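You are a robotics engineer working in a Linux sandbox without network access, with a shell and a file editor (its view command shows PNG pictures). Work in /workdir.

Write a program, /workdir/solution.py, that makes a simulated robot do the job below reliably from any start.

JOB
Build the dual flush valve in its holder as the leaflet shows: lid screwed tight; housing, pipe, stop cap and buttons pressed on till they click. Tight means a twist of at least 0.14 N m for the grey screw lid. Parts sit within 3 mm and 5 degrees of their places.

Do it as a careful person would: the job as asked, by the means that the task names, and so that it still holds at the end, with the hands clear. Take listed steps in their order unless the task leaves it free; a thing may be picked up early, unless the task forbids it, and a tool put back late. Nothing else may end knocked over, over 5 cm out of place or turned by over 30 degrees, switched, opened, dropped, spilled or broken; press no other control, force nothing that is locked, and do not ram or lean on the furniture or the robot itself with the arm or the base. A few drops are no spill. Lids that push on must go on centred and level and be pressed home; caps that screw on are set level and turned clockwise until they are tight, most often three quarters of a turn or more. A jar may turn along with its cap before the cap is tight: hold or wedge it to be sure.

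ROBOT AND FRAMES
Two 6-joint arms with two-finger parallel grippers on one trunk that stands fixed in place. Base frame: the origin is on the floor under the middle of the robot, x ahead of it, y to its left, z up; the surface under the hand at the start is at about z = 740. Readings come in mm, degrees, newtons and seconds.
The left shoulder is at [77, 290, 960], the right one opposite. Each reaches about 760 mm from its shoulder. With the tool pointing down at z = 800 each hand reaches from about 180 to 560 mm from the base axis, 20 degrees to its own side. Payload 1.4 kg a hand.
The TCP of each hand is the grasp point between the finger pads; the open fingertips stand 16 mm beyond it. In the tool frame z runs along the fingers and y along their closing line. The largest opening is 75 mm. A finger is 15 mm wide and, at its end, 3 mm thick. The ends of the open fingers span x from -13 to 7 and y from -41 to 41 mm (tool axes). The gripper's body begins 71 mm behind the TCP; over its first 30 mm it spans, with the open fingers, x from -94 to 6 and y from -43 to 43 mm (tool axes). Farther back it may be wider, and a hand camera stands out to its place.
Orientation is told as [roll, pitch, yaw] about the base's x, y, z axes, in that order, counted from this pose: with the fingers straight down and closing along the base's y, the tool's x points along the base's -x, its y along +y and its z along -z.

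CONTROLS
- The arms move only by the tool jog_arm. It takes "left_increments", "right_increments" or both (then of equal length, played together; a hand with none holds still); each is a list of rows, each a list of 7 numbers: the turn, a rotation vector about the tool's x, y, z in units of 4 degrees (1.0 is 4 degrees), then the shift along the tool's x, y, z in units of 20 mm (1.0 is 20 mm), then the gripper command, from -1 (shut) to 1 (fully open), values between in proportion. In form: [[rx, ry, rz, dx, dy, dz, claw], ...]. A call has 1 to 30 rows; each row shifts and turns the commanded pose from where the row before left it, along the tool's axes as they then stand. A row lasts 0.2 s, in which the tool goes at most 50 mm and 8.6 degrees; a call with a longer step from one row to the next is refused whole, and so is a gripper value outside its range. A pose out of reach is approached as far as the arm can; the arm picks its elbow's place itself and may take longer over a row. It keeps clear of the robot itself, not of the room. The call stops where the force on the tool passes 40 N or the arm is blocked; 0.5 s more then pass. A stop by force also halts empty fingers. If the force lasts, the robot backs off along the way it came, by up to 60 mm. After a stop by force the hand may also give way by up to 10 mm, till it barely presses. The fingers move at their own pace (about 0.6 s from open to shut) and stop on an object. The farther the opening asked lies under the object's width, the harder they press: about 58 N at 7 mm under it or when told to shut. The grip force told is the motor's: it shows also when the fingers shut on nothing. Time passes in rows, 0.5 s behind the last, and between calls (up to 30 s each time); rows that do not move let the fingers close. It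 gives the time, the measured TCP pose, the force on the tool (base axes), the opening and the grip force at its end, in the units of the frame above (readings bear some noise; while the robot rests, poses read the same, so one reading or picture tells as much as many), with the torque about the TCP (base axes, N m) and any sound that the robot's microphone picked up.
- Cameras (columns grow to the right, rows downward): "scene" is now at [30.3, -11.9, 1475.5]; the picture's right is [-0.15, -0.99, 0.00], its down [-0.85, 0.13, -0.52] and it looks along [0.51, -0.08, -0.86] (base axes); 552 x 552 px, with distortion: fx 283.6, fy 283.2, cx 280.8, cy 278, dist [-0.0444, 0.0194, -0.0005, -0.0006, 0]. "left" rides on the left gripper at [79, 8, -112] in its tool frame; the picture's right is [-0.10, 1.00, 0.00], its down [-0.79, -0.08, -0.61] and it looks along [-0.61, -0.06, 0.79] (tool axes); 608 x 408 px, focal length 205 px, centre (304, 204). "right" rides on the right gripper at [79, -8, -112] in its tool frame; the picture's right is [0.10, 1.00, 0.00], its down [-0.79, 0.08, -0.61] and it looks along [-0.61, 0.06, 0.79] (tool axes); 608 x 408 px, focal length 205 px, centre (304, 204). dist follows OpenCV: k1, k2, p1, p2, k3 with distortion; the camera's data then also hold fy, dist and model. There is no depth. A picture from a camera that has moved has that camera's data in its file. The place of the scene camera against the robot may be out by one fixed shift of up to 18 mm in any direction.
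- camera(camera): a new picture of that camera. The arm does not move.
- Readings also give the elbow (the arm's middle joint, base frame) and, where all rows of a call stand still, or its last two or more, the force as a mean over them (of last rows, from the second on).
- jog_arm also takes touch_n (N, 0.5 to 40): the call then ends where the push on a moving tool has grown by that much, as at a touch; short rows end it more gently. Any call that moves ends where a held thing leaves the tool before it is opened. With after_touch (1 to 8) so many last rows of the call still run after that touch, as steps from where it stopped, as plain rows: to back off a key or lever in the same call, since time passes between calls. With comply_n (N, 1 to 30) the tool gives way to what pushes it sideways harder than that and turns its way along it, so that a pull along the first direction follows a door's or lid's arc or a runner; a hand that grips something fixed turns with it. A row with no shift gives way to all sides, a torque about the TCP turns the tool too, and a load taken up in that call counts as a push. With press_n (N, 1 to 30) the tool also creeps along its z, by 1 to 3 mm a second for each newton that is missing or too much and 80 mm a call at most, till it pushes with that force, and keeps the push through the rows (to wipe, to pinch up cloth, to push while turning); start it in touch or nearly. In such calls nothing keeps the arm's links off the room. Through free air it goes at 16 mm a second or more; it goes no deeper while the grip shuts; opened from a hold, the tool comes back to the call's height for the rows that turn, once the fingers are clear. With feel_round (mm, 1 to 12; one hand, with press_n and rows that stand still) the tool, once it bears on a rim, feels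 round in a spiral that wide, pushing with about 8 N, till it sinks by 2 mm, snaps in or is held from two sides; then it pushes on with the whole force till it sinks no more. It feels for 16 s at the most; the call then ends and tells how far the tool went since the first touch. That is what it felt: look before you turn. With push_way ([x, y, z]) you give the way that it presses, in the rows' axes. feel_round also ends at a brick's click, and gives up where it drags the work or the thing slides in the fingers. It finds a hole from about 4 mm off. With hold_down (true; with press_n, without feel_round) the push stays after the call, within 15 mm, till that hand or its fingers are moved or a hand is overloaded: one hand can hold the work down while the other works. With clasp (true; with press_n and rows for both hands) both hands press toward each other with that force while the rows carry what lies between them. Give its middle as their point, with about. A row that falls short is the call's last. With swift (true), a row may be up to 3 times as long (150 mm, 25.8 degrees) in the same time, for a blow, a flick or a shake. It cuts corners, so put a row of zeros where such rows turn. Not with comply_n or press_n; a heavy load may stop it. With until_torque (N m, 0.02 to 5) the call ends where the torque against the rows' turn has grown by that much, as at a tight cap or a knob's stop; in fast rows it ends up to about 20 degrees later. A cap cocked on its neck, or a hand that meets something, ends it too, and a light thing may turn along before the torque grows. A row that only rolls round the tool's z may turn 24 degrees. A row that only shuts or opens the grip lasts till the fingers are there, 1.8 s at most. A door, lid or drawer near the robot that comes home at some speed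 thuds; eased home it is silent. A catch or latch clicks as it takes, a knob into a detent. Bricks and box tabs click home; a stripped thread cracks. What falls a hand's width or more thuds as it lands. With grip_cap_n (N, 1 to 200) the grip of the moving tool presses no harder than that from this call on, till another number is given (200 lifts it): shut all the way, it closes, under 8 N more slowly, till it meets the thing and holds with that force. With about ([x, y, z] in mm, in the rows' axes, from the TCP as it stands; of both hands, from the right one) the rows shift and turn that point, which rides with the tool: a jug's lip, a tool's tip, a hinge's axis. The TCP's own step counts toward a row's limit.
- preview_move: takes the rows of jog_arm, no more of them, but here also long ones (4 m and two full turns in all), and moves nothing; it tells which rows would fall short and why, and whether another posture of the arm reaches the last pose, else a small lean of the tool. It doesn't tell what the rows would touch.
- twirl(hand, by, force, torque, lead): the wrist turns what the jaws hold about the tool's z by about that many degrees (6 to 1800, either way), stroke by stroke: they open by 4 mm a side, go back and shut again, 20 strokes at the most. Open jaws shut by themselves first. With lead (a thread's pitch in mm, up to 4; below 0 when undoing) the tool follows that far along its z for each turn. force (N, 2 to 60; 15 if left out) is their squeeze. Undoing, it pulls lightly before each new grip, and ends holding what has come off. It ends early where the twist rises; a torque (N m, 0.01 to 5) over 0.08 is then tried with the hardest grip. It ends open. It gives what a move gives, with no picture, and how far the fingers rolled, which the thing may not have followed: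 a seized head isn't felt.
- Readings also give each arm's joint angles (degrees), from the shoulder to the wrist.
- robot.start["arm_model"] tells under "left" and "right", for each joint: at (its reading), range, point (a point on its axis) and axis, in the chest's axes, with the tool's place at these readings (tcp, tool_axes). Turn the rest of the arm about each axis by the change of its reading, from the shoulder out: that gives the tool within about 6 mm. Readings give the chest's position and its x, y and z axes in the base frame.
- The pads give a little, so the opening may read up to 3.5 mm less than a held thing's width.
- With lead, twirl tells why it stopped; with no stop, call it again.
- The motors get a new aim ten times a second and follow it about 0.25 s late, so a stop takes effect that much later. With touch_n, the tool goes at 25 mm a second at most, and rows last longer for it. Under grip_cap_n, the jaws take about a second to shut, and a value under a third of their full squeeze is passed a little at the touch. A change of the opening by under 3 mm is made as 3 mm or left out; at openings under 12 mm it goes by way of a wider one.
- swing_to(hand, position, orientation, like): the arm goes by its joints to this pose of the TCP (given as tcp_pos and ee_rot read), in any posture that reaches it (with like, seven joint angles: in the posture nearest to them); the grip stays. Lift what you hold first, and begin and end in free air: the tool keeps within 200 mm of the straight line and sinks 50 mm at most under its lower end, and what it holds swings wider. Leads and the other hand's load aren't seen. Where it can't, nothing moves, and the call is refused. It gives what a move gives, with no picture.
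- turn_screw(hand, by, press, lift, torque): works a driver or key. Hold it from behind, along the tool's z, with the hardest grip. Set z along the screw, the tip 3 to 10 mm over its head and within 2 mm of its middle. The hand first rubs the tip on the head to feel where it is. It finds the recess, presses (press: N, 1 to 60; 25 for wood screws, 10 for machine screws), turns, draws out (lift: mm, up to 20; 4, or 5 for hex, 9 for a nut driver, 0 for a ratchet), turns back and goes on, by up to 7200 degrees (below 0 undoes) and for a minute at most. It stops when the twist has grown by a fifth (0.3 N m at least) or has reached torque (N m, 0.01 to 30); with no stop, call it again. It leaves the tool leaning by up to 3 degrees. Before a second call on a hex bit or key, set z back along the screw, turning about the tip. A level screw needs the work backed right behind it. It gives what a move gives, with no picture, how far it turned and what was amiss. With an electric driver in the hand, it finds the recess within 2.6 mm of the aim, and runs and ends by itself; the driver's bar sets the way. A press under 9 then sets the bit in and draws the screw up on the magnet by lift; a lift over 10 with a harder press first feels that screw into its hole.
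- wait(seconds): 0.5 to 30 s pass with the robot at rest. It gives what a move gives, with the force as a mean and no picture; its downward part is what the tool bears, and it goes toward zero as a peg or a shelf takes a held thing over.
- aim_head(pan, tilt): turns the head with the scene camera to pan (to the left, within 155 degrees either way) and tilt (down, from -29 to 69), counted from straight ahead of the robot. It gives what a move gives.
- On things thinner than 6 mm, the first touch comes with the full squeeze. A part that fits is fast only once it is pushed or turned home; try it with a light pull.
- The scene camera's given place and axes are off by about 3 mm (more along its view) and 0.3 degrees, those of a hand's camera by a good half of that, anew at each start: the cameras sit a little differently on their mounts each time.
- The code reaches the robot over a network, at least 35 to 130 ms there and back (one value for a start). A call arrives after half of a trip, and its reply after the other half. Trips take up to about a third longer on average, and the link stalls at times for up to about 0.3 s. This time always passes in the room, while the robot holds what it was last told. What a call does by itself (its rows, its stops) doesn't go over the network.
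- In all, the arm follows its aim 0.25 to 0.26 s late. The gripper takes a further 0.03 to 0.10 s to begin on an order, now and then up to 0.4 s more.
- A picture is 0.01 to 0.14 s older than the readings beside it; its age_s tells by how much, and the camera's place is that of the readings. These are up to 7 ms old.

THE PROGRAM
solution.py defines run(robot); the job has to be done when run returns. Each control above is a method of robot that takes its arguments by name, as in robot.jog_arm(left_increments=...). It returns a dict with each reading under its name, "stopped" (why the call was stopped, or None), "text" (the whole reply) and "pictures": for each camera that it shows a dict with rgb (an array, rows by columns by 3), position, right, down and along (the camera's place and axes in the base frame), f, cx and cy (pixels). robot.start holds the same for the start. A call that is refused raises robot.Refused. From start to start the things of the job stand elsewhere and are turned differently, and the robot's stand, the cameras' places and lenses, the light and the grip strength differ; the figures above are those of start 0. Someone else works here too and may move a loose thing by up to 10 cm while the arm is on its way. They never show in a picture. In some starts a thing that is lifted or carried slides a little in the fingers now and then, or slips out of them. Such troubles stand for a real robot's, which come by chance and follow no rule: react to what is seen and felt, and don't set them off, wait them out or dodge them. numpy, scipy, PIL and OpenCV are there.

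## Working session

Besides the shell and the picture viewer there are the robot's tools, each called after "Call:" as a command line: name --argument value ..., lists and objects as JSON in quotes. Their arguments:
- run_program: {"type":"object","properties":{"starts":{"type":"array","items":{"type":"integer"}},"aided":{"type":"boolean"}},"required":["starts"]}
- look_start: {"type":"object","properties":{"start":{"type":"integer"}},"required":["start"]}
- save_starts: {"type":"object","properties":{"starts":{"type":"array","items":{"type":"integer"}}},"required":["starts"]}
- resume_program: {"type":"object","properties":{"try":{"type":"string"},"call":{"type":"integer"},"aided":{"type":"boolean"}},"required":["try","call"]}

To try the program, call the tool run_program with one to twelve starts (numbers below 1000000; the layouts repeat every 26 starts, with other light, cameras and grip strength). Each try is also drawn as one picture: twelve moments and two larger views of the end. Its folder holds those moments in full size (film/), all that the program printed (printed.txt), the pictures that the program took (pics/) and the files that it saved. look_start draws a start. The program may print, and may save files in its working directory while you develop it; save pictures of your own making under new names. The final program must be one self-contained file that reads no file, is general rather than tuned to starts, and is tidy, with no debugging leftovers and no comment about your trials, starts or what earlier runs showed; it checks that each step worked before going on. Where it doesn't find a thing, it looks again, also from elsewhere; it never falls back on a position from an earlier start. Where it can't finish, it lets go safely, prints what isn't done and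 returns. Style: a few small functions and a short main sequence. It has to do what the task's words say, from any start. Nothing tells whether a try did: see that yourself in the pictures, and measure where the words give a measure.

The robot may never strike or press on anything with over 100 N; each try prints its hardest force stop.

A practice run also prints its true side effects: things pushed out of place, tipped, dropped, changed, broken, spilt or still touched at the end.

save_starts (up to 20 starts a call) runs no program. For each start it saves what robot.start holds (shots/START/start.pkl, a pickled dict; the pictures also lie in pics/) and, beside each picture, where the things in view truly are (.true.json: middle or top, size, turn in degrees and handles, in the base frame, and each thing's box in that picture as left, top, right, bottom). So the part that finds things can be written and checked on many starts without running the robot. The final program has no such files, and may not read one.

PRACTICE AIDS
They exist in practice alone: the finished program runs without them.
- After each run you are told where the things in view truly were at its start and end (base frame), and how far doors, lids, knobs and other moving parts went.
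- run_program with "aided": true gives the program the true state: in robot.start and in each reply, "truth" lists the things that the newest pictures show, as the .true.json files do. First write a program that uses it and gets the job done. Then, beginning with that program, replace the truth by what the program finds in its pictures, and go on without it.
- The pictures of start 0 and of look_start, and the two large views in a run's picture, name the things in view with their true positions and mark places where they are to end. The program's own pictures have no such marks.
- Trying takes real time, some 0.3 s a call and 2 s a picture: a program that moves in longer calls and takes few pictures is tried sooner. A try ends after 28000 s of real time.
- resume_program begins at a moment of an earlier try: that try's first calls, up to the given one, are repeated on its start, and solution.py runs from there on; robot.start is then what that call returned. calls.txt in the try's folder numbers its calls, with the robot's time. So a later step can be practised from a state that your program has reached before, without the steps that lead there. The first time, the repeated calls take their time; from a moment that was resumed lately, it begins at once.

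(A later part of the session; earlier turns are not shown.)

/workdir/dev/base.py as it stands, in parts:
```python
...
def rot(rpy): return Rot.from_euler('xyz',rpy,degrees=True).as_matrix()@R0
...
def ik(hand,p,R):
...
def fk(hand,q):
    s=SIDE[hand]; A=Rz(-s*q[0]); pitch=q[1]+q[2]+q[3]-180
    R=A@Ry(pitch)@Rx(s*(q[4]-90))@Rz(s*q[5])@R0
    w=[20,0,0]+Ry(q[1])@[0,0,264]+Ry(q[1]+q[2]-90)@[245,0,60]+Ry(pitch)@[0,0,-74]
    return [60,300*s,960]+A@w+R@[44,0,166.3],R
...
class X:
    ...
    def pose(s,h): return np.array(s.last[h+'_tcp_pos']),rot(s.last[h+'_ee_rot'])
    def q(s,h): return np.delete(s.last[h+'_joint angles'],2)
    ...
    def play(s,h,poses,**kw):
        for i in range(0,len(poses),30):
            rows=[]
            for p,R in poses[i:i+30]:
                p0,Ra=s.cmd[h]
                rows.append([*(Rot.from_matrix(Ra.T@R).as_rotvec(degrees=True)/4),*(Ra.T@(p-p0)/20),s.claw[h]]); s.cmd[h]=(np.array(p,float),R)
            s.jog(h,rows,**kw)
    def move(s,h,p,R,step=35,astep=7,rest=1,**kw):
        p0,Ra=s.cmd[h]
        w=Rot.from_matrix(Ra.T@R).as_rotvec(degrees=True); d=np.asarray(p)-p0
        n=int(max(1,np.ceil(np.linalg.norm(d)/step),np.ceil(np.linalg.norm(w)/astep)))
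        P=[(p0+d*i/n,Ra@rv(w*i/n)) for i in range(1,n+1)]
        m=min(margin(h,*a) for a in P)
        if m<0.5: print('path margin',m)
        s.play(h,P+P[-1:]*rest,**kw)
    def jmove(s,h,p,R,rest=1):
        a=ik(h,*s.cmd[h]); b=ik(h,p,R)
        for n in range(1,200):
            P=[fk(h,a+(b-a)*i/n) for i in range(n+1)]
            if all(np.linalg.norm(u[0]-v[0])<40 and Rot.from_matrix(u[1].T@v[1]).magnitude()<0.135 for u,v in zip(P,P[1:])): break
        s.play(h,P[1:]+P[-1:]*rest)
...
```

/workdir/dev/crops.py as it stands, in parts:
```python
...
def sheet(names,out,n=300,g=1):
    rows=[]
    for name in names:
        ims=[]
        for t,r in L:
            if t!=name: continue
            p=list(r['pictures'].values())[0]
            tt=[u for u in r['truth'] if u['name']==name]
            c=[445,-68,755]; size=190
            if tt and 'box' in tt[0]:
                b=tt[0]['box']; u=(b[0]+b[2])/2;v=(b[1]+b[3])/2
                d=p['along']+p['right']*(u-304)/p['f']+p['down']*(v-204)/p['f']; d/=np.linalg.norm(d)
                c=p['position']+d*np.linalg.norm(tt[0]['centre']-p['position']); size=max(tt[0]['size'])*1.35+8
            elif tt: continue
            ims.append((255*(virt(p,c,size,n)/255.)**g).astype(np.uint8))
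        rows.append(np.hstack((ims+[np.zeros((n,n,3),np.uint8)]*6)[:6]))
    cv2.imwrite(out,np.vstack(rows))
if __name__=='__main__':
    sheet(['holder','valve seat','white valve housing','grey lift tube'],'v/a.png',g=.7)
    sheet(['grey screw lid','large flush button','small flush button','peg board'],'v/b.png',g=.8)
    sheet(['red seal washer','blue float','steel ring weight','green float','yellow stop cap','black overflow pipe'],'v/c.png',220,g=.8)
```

View /workdir/v/a.png

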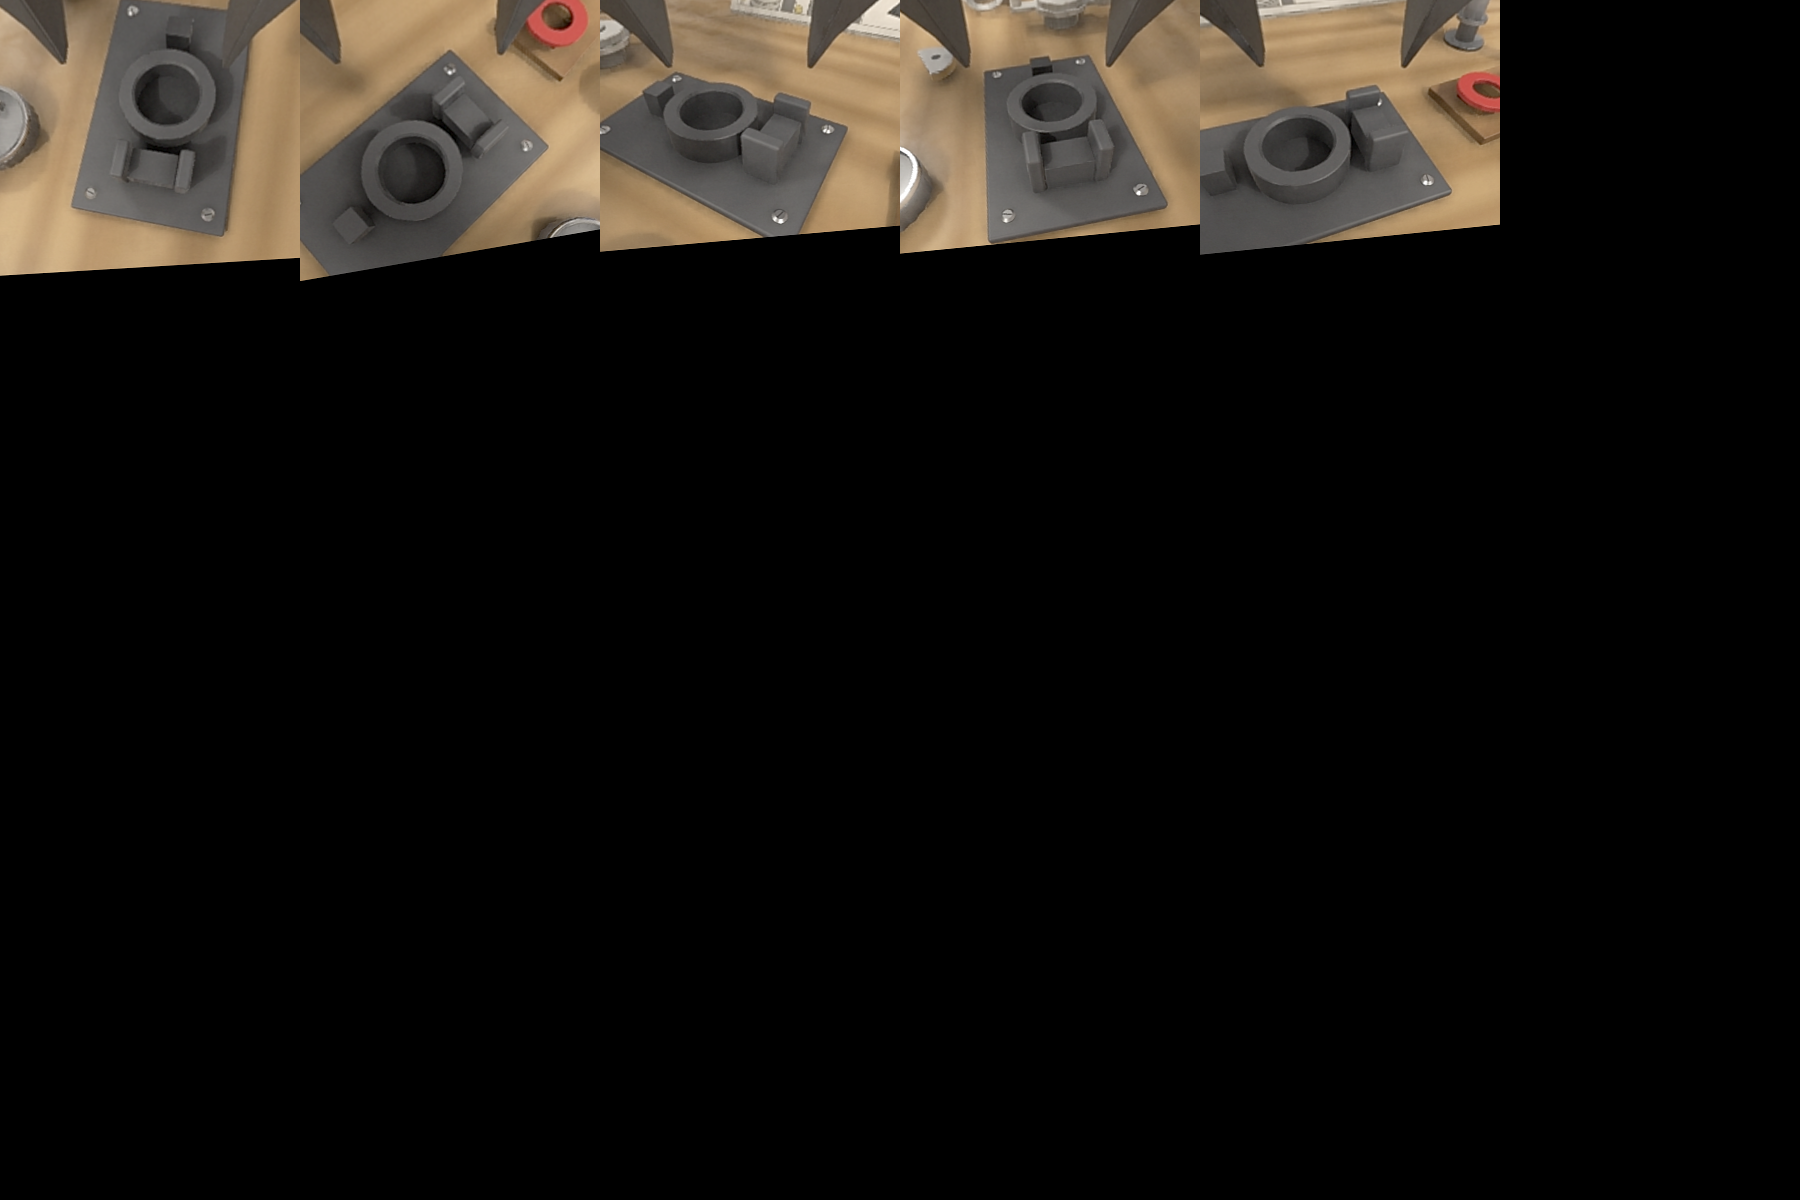

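View /workdir/v/b.png

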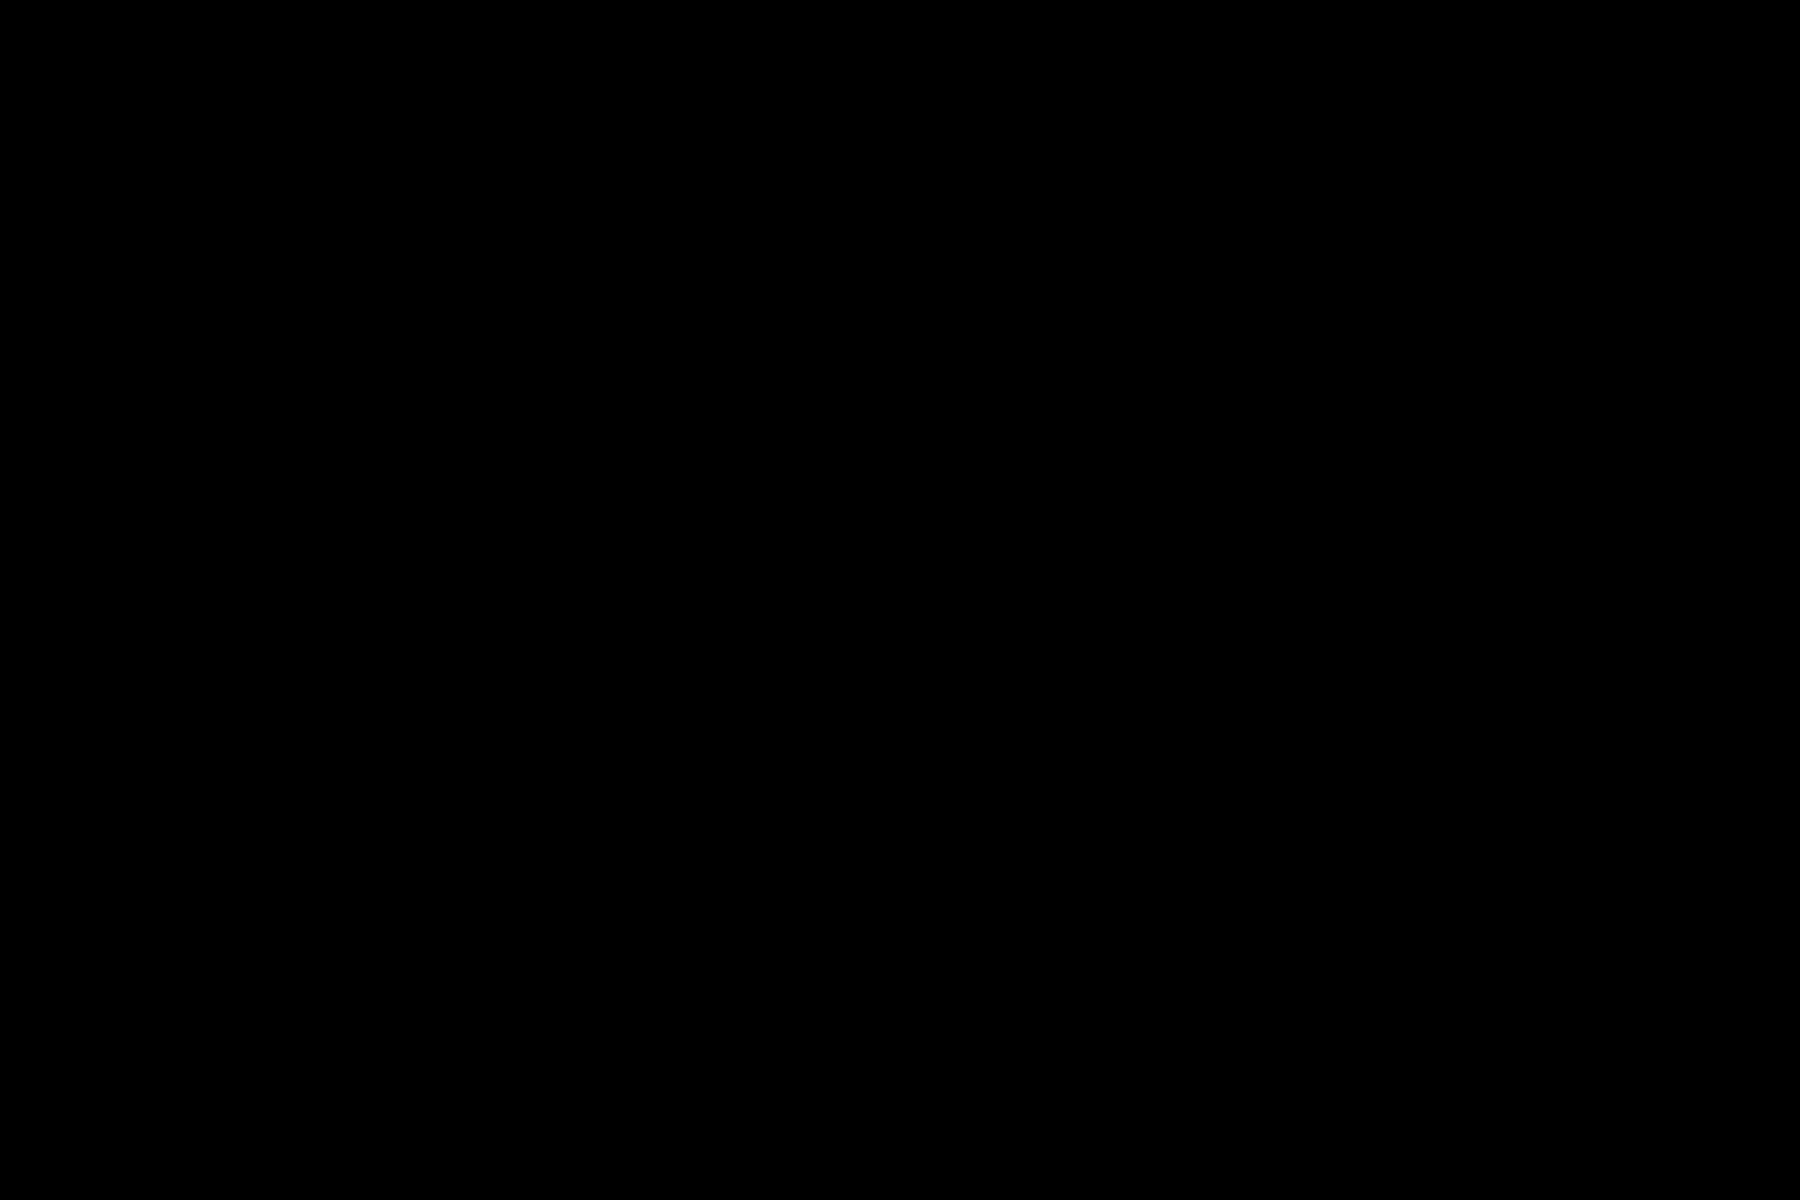

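View /workdir/v/c.png

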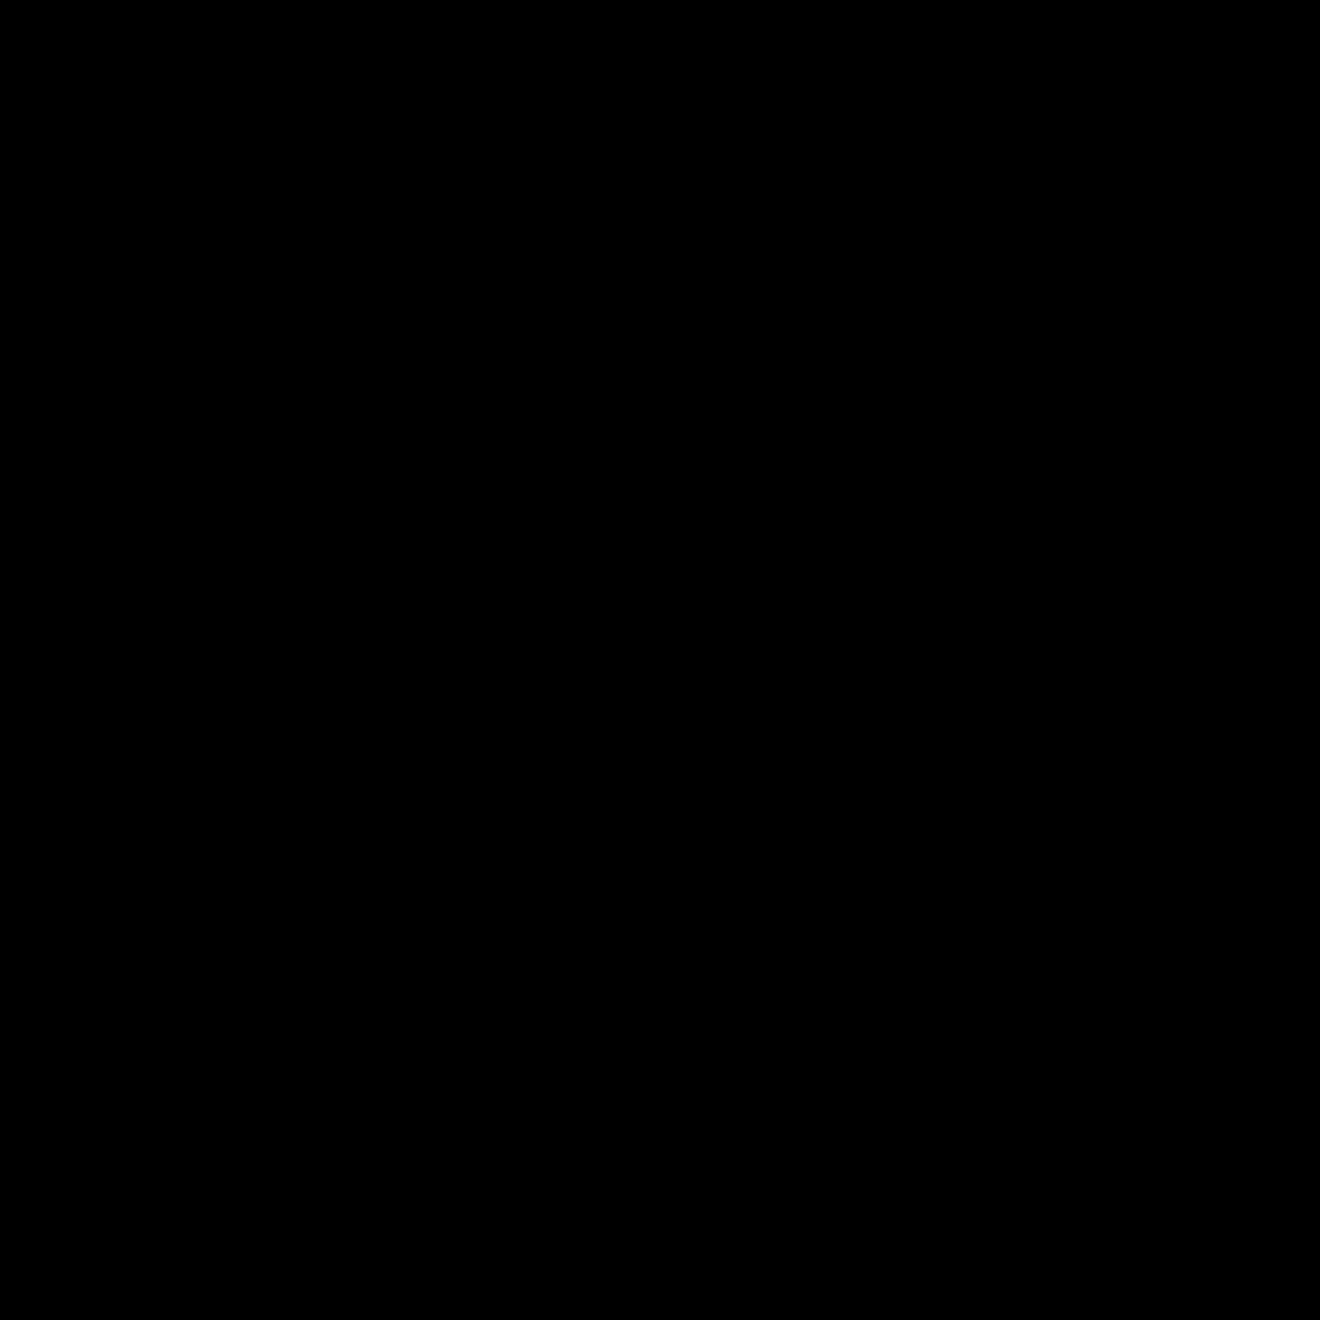

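```bash
cd /workdir; python3 - <<'E'
import re
s=open('dev/crops.py').read()
a=s.index("            if tt and 'box'"); b=s.index("            ims.append")
s=s[:a]+"            if tt: c=tt[0]['centre']; size=max(tt[0]['size'])*1.25+30\n"+s[b:]
s=s.replace("sheet(['holder','valve seat','white valve housing','grey lift tube'],'v/a.png',g=.7)","sheet(['valve seat','white valve housing','grey lift tube'],'v/a.png',g=1)")
s=s.replace("'v/c.png',220","'v/c.png',200")
open('dev/crops.py','w').write(s)
E
python3 dev/crops.py; python3 - <<'E'
import sys; sys.path.insert(0,'/workdir')
from dev.base import *
L=pickle.load(open('/workdir/runs/006_start0/log.pkl','rb'))
np.set_printoptions(suppress=True,precision=1,linewidth=200)
def err(r,h):
    p,R=r['cmd'][h]; return np.array(r[h+'_tcp_pos'])-p, Rot.from_matrix(rot(r[h+'_ee_rot'])@R.T).as_rotvec(degrees=True)
for t,r in L[::1]:
    if t=='ramp': print(*err(r,'right'),end=' | ')
print()
k=0
for t,r in L:
    if t not in('ramp','jog','start'):
        h=list(r['pictures'])[0]; k+=1
        if k%4==0: print(h,*err(r,h),np.delete(r[h+'_joint angles'],2)-ik(h,*r['cmd'][h]))
E
```

```text
[1.1 4.2 3.7] [ 0.8 -0.4  0.7] | [1.8 3.2 5.4] [ 1.1 -0.4  0.5] | [2.6 2.7 6.5] [ 1.2 -0.4  0.5] | [3.3 2.  7.3] [ 1.2 -0.6  0.4] | [4.6 0.8 8.1] [ 1.4 -0.8  0.3] | [ 3.7 -1.6  5.9] [ 1.1 -0.4 -0.1] | [ 4.4 -0.7  5.9] [ 1.1 -0.6 -0.2] | [ 4.3 -1.   6.6] [ 1.2 -0.4 -0.2] | [ 4.1 -1.2  7.4] [ 1.3 -0.4 -0.1] | [ 3.  -0.4  6.8] [ 0.8 -0.3 -0.1] | [3.1 0.  6.3] [ 0.6 -0.3 -0.2] | [2.3 0.3 5.4] [ 0.2 -0.2 -0.3] | [ 1.   0.9 -0.1] [-0.2  0.  -0.3] | [ 0.6  1.8 -1.7] [-0.4 -0.  -0.4] | [ 0.5  1.2 -2.4] [-0.6  0.1 -0.5] | [ 0.3  0.3 -3.8] [-0.9  0.2 -0.6] | [ 0.7 -0.3 -5. ] [-0.8  0.4 -0.4] | [-0.2  0.1 -6.5] [-1.   0.6 -0.4] | [ -2.   -1.3 -11. ] [-1.4  1.3 -0.5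] | [ -2.7  -0.5 -11.3] [-1.6  1.3 -0.5] | [ -1.6  -0.2 -11.3] [-1.4  1.3 -0.7] | [ -1.8  -0.3 -10.8] [-1.2  1.2 -0.4] | [ -2.6  -0.1 -11.7] [-1.5  1.3 -0.4] | [ -2.3  -1.4 -12. ] [-1.5  1.4 -0.6] | [ -3.6  -1.2 -12.4] [-1.8  1.7 -0.5] | [ -1.7  -1.7 -11.6] [-1.4  1.4 -0.5] | [ -1.1  -2.6 -11.7] [-1.   1.3 -0.5] | [ -1.4  -2.9 -11. ] [-0.8  1.3 -0.3] | [-0.4 -3.3 -7.9] [-0.5  1.1 -0.3] | [ 0.4 -4.3 -6.9] [-0.2  1.  -0.2] | [ 0.3 -3.3 -6. ] [ 0.   0.9 -0.1] | [ 1.7 -3.6 -5.2] [ 0.4  0.8 -0.1] | [ 2.9 -2.4  0.7] [0.8 0.2 0. ] | 
right [3.2 1.8 5.4] [-0.5 -0.6 -0.4] [ 0.5 -0.3 -0.8  0.4  0.9  0.6]
right [ 2.   1.  11.6] [ 0.7 -0.9  0.7] [-0.2 -1.2 -0.5  0.4 -0.8 -0.7]
right [-0.  -0.3  4.6] [ 0.3 -0.1 -0.8] [-0.  -1.  -0.1  0.9  0.1  0.7]
right [ 2.8 -2.7  4.7] [-0.3 -0.3 -0.5] [-0.3 -0.4 -0.9  0.9  0.2  0.2]
right [ 3.5 -0.2  4.1] [ 0.4 -0.2  0. ] [-0.1 -0.3 -1.   1.2 -0.4 -0. ]
right [ 0.2 -0.8  2.9] [ 0.1 -0.2 -0.7] [-0.  -0.9 -0.1  0.8  0.3  0.5]
right [ 1.9 -0.9  6.6] [-0.5 -0.7  0.5] [ 0.1 -0.8 -0.3  0.3  0.3 -0.3]
right [ 2.8 -3.5  6.8] [-0.5 -0.6 -1. ] [-0.4 -0.8 -0.7  0.8  0.5  0.6]
right [ 2.  -0.5  1.6] [-0.5  0.  -0.6] [ 0.3 -0.1 -0.4  0.1  0.7  0.8]
right [2.6 1.8 5. ] [-0.  -0.8  0.5] [ 0.2 -0.5 -0.7  0.4  0.4 -0.3]
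right [ 3.7 -0.   8.2] [-0.  -0.9 -0.7] [-0.  -0.6 -0.8  0.6  0.3  0.6]
right [2.7 0.6 7.2] [ 0.7 -0.4  0.4] [-0.3 -0.8 -0.6  0.5 -0.8 -0.5]
right [2.  1.9 6.3] [-0.2 -0.3 -0.7] [ 0.2 -0.4 -0.9  0.7  0.6  0.9]
left [-0.8 -0.6 12.2] [-1.  -0.5 -0.4] [-0.2 -1.6 -0.2  0.6 -0.7 -0.5]
left [ 0.9 -0.4  4.9] [-0.6  0.   0.5] [-0.3 -0.5 -0.6  0.8 -0.5  0.2]
left [-5.8 -0.5  1.7] [-0.   1.1 -0.7] [ 0.3 -0.5  0.7  0.5 -0.7 -0.4]
left [ 1.1 -1.4  6.4] [-0.6  0.2 -0.5] [-0.3 -0.8 -0.6  0.7 -0.8 -0.6]
left [ 3.4 -0.4 10.6] [ 0.5 -0.8  0.3] [ 0.2 -0.8 -1.   0.8  0.7  0.4]
```

View /workdir/v/a.png

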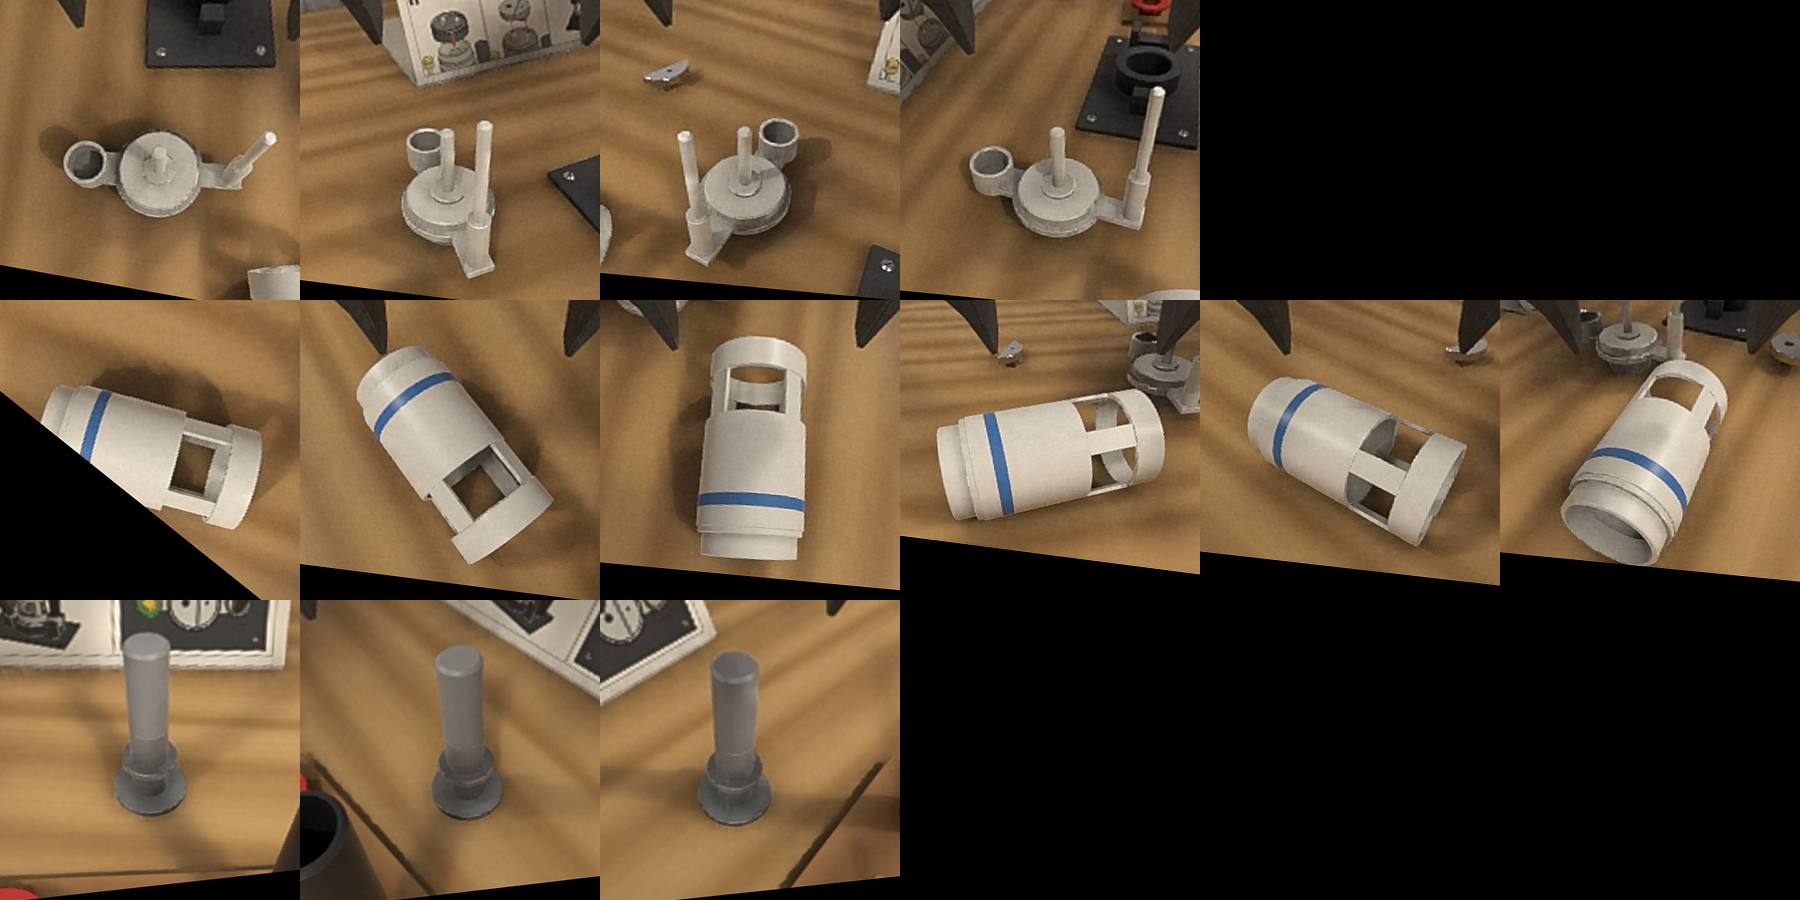

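View /workdir/v/b.png

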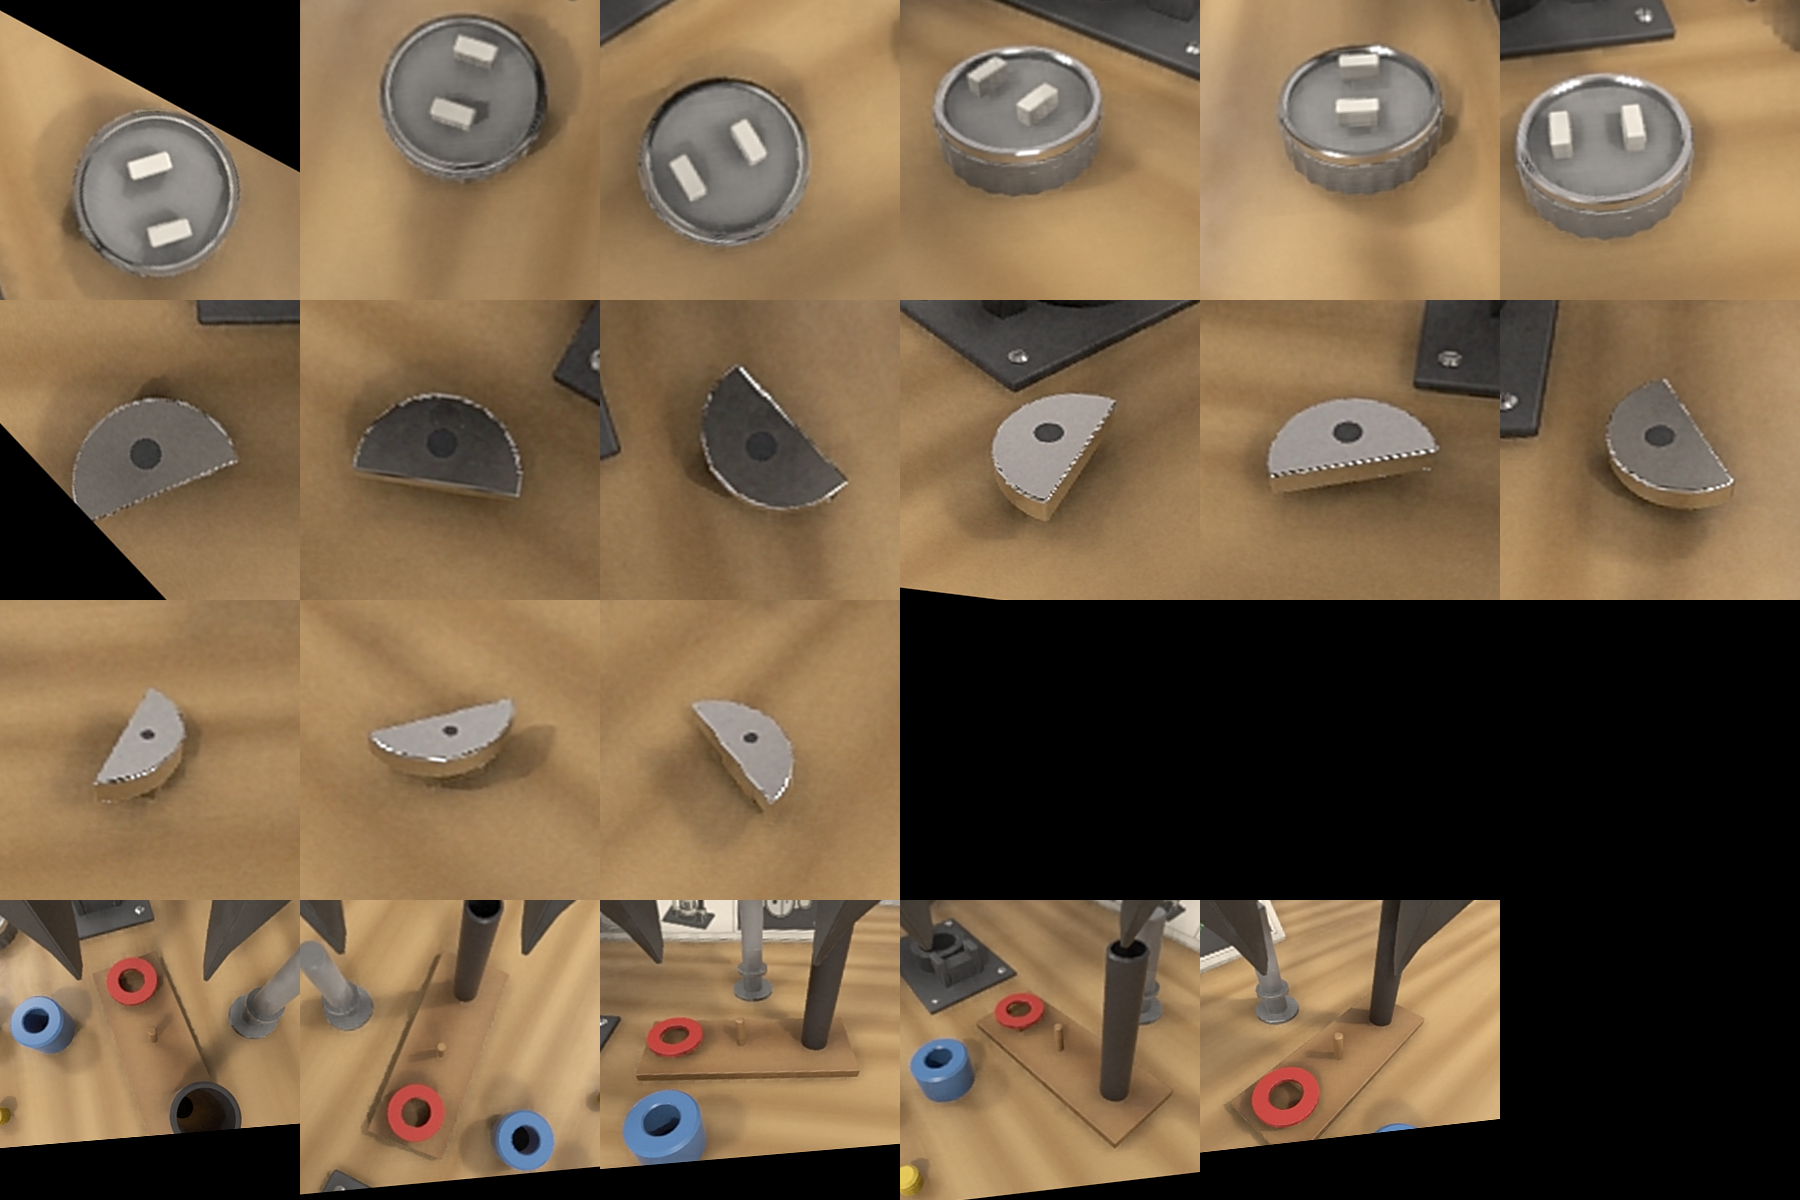

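View /workdir/v/c.png

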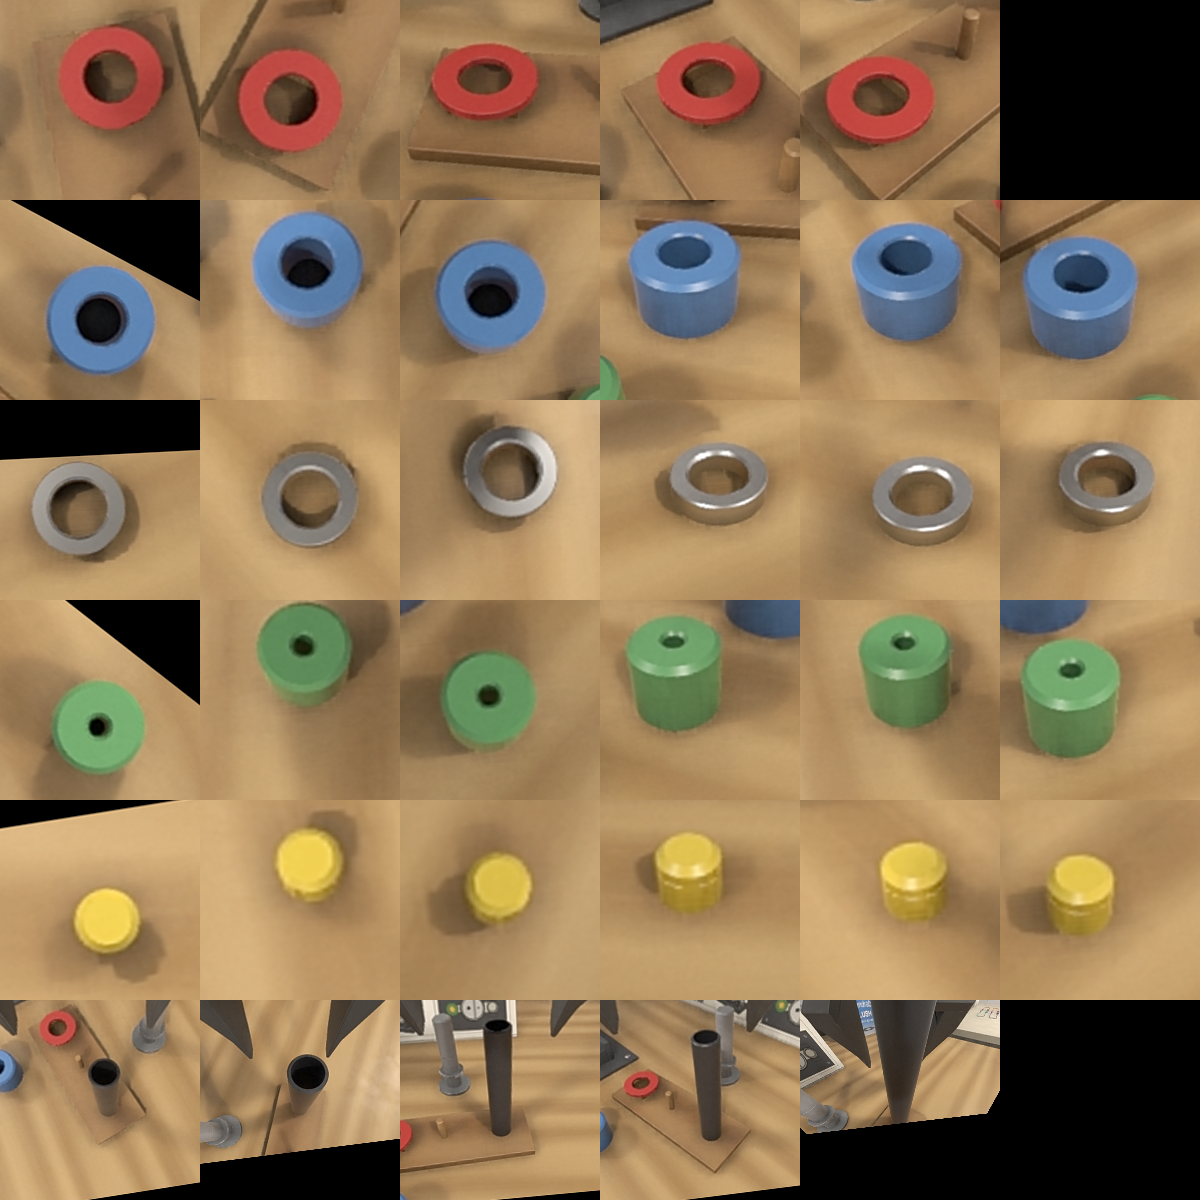

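```bash
cd /workdir; ls -la --time-style=full-iso runs/006_start0 | head; cat > dev/e4.py <<'E'
def run(robot):
    x=X(robot); h='right'; t0=time.time()
    np.set_printoptions(suppress=True,precision=1,linewidth=200)
    def show(tag):
        p,R=x.cmd[h]; a,b=x.pose(h)
        print(tag,x.last['time'],'c',ik(h,p,R)-q0,'q',x.q(h)-q0,'dp',a-p,'F',np.array(x.last[h+'_wrist_force']))
    x.jmove('left',[250,450,1000],rot([0,0,20]))
    P=np.array([440,-70,870.]);R=rot([0,0,30]); q0=ik(h,P,R)
    x.jmove(h,P,R,0); show('arr')
    for i in range(3): x.play(h,[x.cmd[h]]); show('zero')
    x.last=robot.wait(seconds=5); show('wait')
    x.play(h,[x.cmd[h]]*20); show('zero20')
    for j in (1,2,0):
        for a in list(np.arange(.4,2.41,.4))+list(np.arange(2,-2.41,-.4))+list(np.arange(-2,.01,.4)):
            x.play(h,[fk(h,q0+a*np.eye(6)[j])]); show(f'J{j}')
    for k in range(3):
        x.move(h,P+[0,0,40],R,rest=1); show('up')
        if k==0:
            for i in range(20): x.move(h,P+[0,0,38-2*i],R,rest=0); show('dn')
        if k==1:
            x.move(h,P,R,step=1.4,rest=0); show('slow')
        if k==2:
            x.move(h,P,R,step=10,rest=0); show('fast')
    rng=np.random.default_rng(0)
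    for k in range(5):
        x.move(h,P+rng.normal(0,20,3),R,rest=0)
        x.play(h,[fk(h,q0+np.array([.6,1,1,.6,.6,.6])*2.5*(1-i/8)*(-1)**i) for i in range(9) for _ in range(2)]); show('dither')
    print(time.time()-t0)
E
cat dev/base.py dev/e4.py > solution.py
```

```text
total 81100
drwxr-xr-x 4 agent agent     4096 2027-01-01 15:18:47.054960526 +0000 .
drwxr-xr-x 6 agent agent     4096 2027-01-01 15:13:56.310949900 +0000 ..
-rw-r--r-- 1 agent agent     6877 1970-01-01 00:00:00.000000000 +0000 calls.txt
drwxr-xr-x 2 agent agent     4096 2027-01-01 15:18:47.022960525 +0000 film
-rw-r--r-- 1 agent agent  1138324 1970-01-01 00:00:00.000000000 +0000 film.png
-rw-r--r-- 1 agent agent 81866007 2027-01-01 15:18:36.634960145 +0000 log.pkl
drwxr-xr-x 2 agent agent    12288 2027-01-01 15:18:36.450488346 +0000 pics
-rw-r--r-- 1 agent agent        0 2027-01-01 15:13:56.629566345 +0000 printed.txt
-rw-r--r-- 1 agent agent     5459 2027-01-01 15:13:56.318656063 +0000 solution.py
```

Call:
run_program --starts '[0]'

```text
start 0: the program crashed; ended at 109 s after 106 calls; force stops 0; side effects: none; picture: runs/007_start0/film.png
truly, at the start (base frame, mm): valve seat middle [490.0, 115.0, 798.0], turned -4.0 degrees; red seal washer middle [459.0, -197.0, 758.0], turned -84.0 degrees; grey lift tube middle [555.0, -251.0, 788.0], turned 42.0 degrees; blue float middle [376.0, -215.0, 755.0], turned 30.0 degrees; steel ring weight middle [309.0, -414.0, 744.0], turned -40.0 degrees; green float middle [310.0, -197.0, 754.0], turned 138.0 degrees; white valve housing middle [398.0, 234.0, 768.0], turned 95.0 degrees; black overflow pipe middle [470.0, -309.0, 808.0], turned -84.0 degrees; yellow stop cap middle [320.0, -279.0, 747.0], turned -55.0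 degrees; grey screw lid middle [333.0, -87.0, 751.0], turned 86.0 degrees; large flush button middle [359.0, 47.0, 748.0], turned -158.0 degrees; small flush button middle [581.0, 237.0, 748.0], turned -117.0 degrees; peg board middle [465.0, -254.0, 757.0], turned -84.0 degrees
truly, at the end (base frame, mm): valve seat middle [490.0, 115.0, 798.0], turned -4.0 degrees; red seal washer middle [459.0, -197.0, 758.0], turned -84.0 degrees; grey lift tube middle [555.0, -251.0, 788.0], turned 42.0 degrees; blue float middle [376.0, -215.0, 755.0], turned 30.0 degrees; steel ring weight middle [309.0, -414.0, 744.0], turned -40.0 degrees; green float middle [310.0, -197.0, 754.0], turned 138.0 degrees; white valve housing middle [398.0, 234.0, 768.0], turned 95.0 degrees; black overflow pipe middle [470.0, -309.0, 808.0], turned -84.0 degrees; yellow stop cap middle [320.0, -279.0, 747.0], turned -55.0 degrees; grey screw lid middle [333.0, -87.0, 751.0], turned 86.0 degrees; large flush button middle [359.0, 47.0, 748.0], turned -158.0 degrees; small flush button middle [581.0, 237.0, 748.0], turned -117.0 degrees; peg board middle [465.0, -254.0, 757.0], turned -84.0 degrees; valve leaflet middle [762.0, -131.0, 873.0], turned -88.0 degrees
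0.2  0.9 -5.4  4.7 -0.2  0.2] dp [ 1.  -0.4  0.3] F [6.6 4.2 1.7]
dn 91.7 c [ 0.   0.1 -3.4  3.3  0.   0. ] q [-0.2  1.  -5.2  4.2 -0.2  0.2] dp [2.  0.6 0.9] F [6.6 4.1 2.2]
dn 92.5 c [ 0.   0.1 -2.9  2.8  0.   0. ] q [-0.2  1.  -4.1  3.6 -0.2  0.2] dp [ 0.6 -0.3 -2.1] F [7.7 3.7 1.5]
dn 93.4 c [ 0.   0.1 -2.4  2.3  0.   0. ] q [-0.2  1.1 -4.   3.2 -0.2  0.2] dp [ 1.5  0.2 -0.9] F [6.5 3.2 1.8]
dn 94.4 c [ 0.   0.  -1.9  1.8  0.   0. ] q [-0.2  1.1 -3.4  2.8 -0.2  0.2] dp [ 1.4  0.  -1.2] F [6.1 3.2 1.1]
dn 95.2 c [ 0.   0.  -1.4  1.4  0.   0. ] q [-0.2  1.1 -2.8  2.2 -0.2  0.2] dp [ 0.8 -0.1 -2.4] F [8.8 3.7 2.2]
dn 96.0 c [ 0.   0.  -0.9  0.9  0.   0. ] q [-0.2  1.2 -2.   1.6 -0.2  0.2] dp [ 0.  -0.6 -3.9] F [8.1 4.8 1.4]
dn 96.8 c [ 0.  -0.  -0.5  0.5  0.   0. ] q [-0.2  1.2 -1.7  1.2 -0.2  0.2] dp [ 0.3 -0.1 -3.7] F [7.8 4.7 1.4]
dn 97.7 c [0. 0. 0. 0. 0. 0.] q [-0.2  1.2 -1.   0.7 -0.2  0.2] dp [ 0.  -0.5 -4.9] F [8.8 4.6 0.2]
up 98.9 c [  0.    1.5 -11.9  10.4   0.    0. ] q [ -0.2   0.2 -11.3   7.6  -0.2   0.1] dp [10.1  5.1  5.5] F [-9.3 -5.1 -2.9]
slow 105.4 c [0. 0. 0. 0. 0. 0.] q [-0.1  1.2 -0.9  0.6 -0.2  0.2] dp [-0.2 -0.3 -5.1] F [7.6 4.4 0.1]
up 106.6 c [  0.    1.5 -11.9  10.4   0.    0. ] q [ -0.1   0.2 -10.7   7.6  -0.2   0.1] dp [7.5 4.4 2.9] F [-9.1 -5.9 -2.8]
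fast 108.0 c [0. 0. 0. 0. 0. 0.] q [-0.1  1.2 -1.   1.1 -0.2  0.2] dp [-2.1 -1.1 -4.4] F [8.5 4.2 0.8]
Traceback (most recent call last):
  File "solution.py", line 93, in run
    x.play(h,[fk(h,q0+np.array([.6,1,1,.6,.6,.6])*2.5*(1-i/8)*(-1)**i) for i in range(9) for _ in range(2)]); show('dither')
    ~~~~~~^^^^^^^^^^^^^^^^^^^^^^^^^^^^^^^^^^^^^^^^^^^^^^^^^^^^^^^^^^^^^^^^^^^^^^^^^^^^^^^^^^^^^^^^^^^^^^^^^^
  File "solution.py", line 49, in play
    s.jog(h,rows,**kw)
    ~~~~~^^^^^^^^^^^^^
  File "solution.py", line 40, in jog
    s.last=s.r.jog_arm(**{h+'_increments':[[float(x) for x in r] for r in rows]},**kw); s.note('jog',s.last)
           ~~~~~~~~~~~^^^^^^^^^^^^^^^^^^^^^^^^^^^^^^^^^^^^^^^^^^^^^^^^^^^^^^^^^^^^^^^^
Refused: row 3 steps farther than a row can; nothing moved
```

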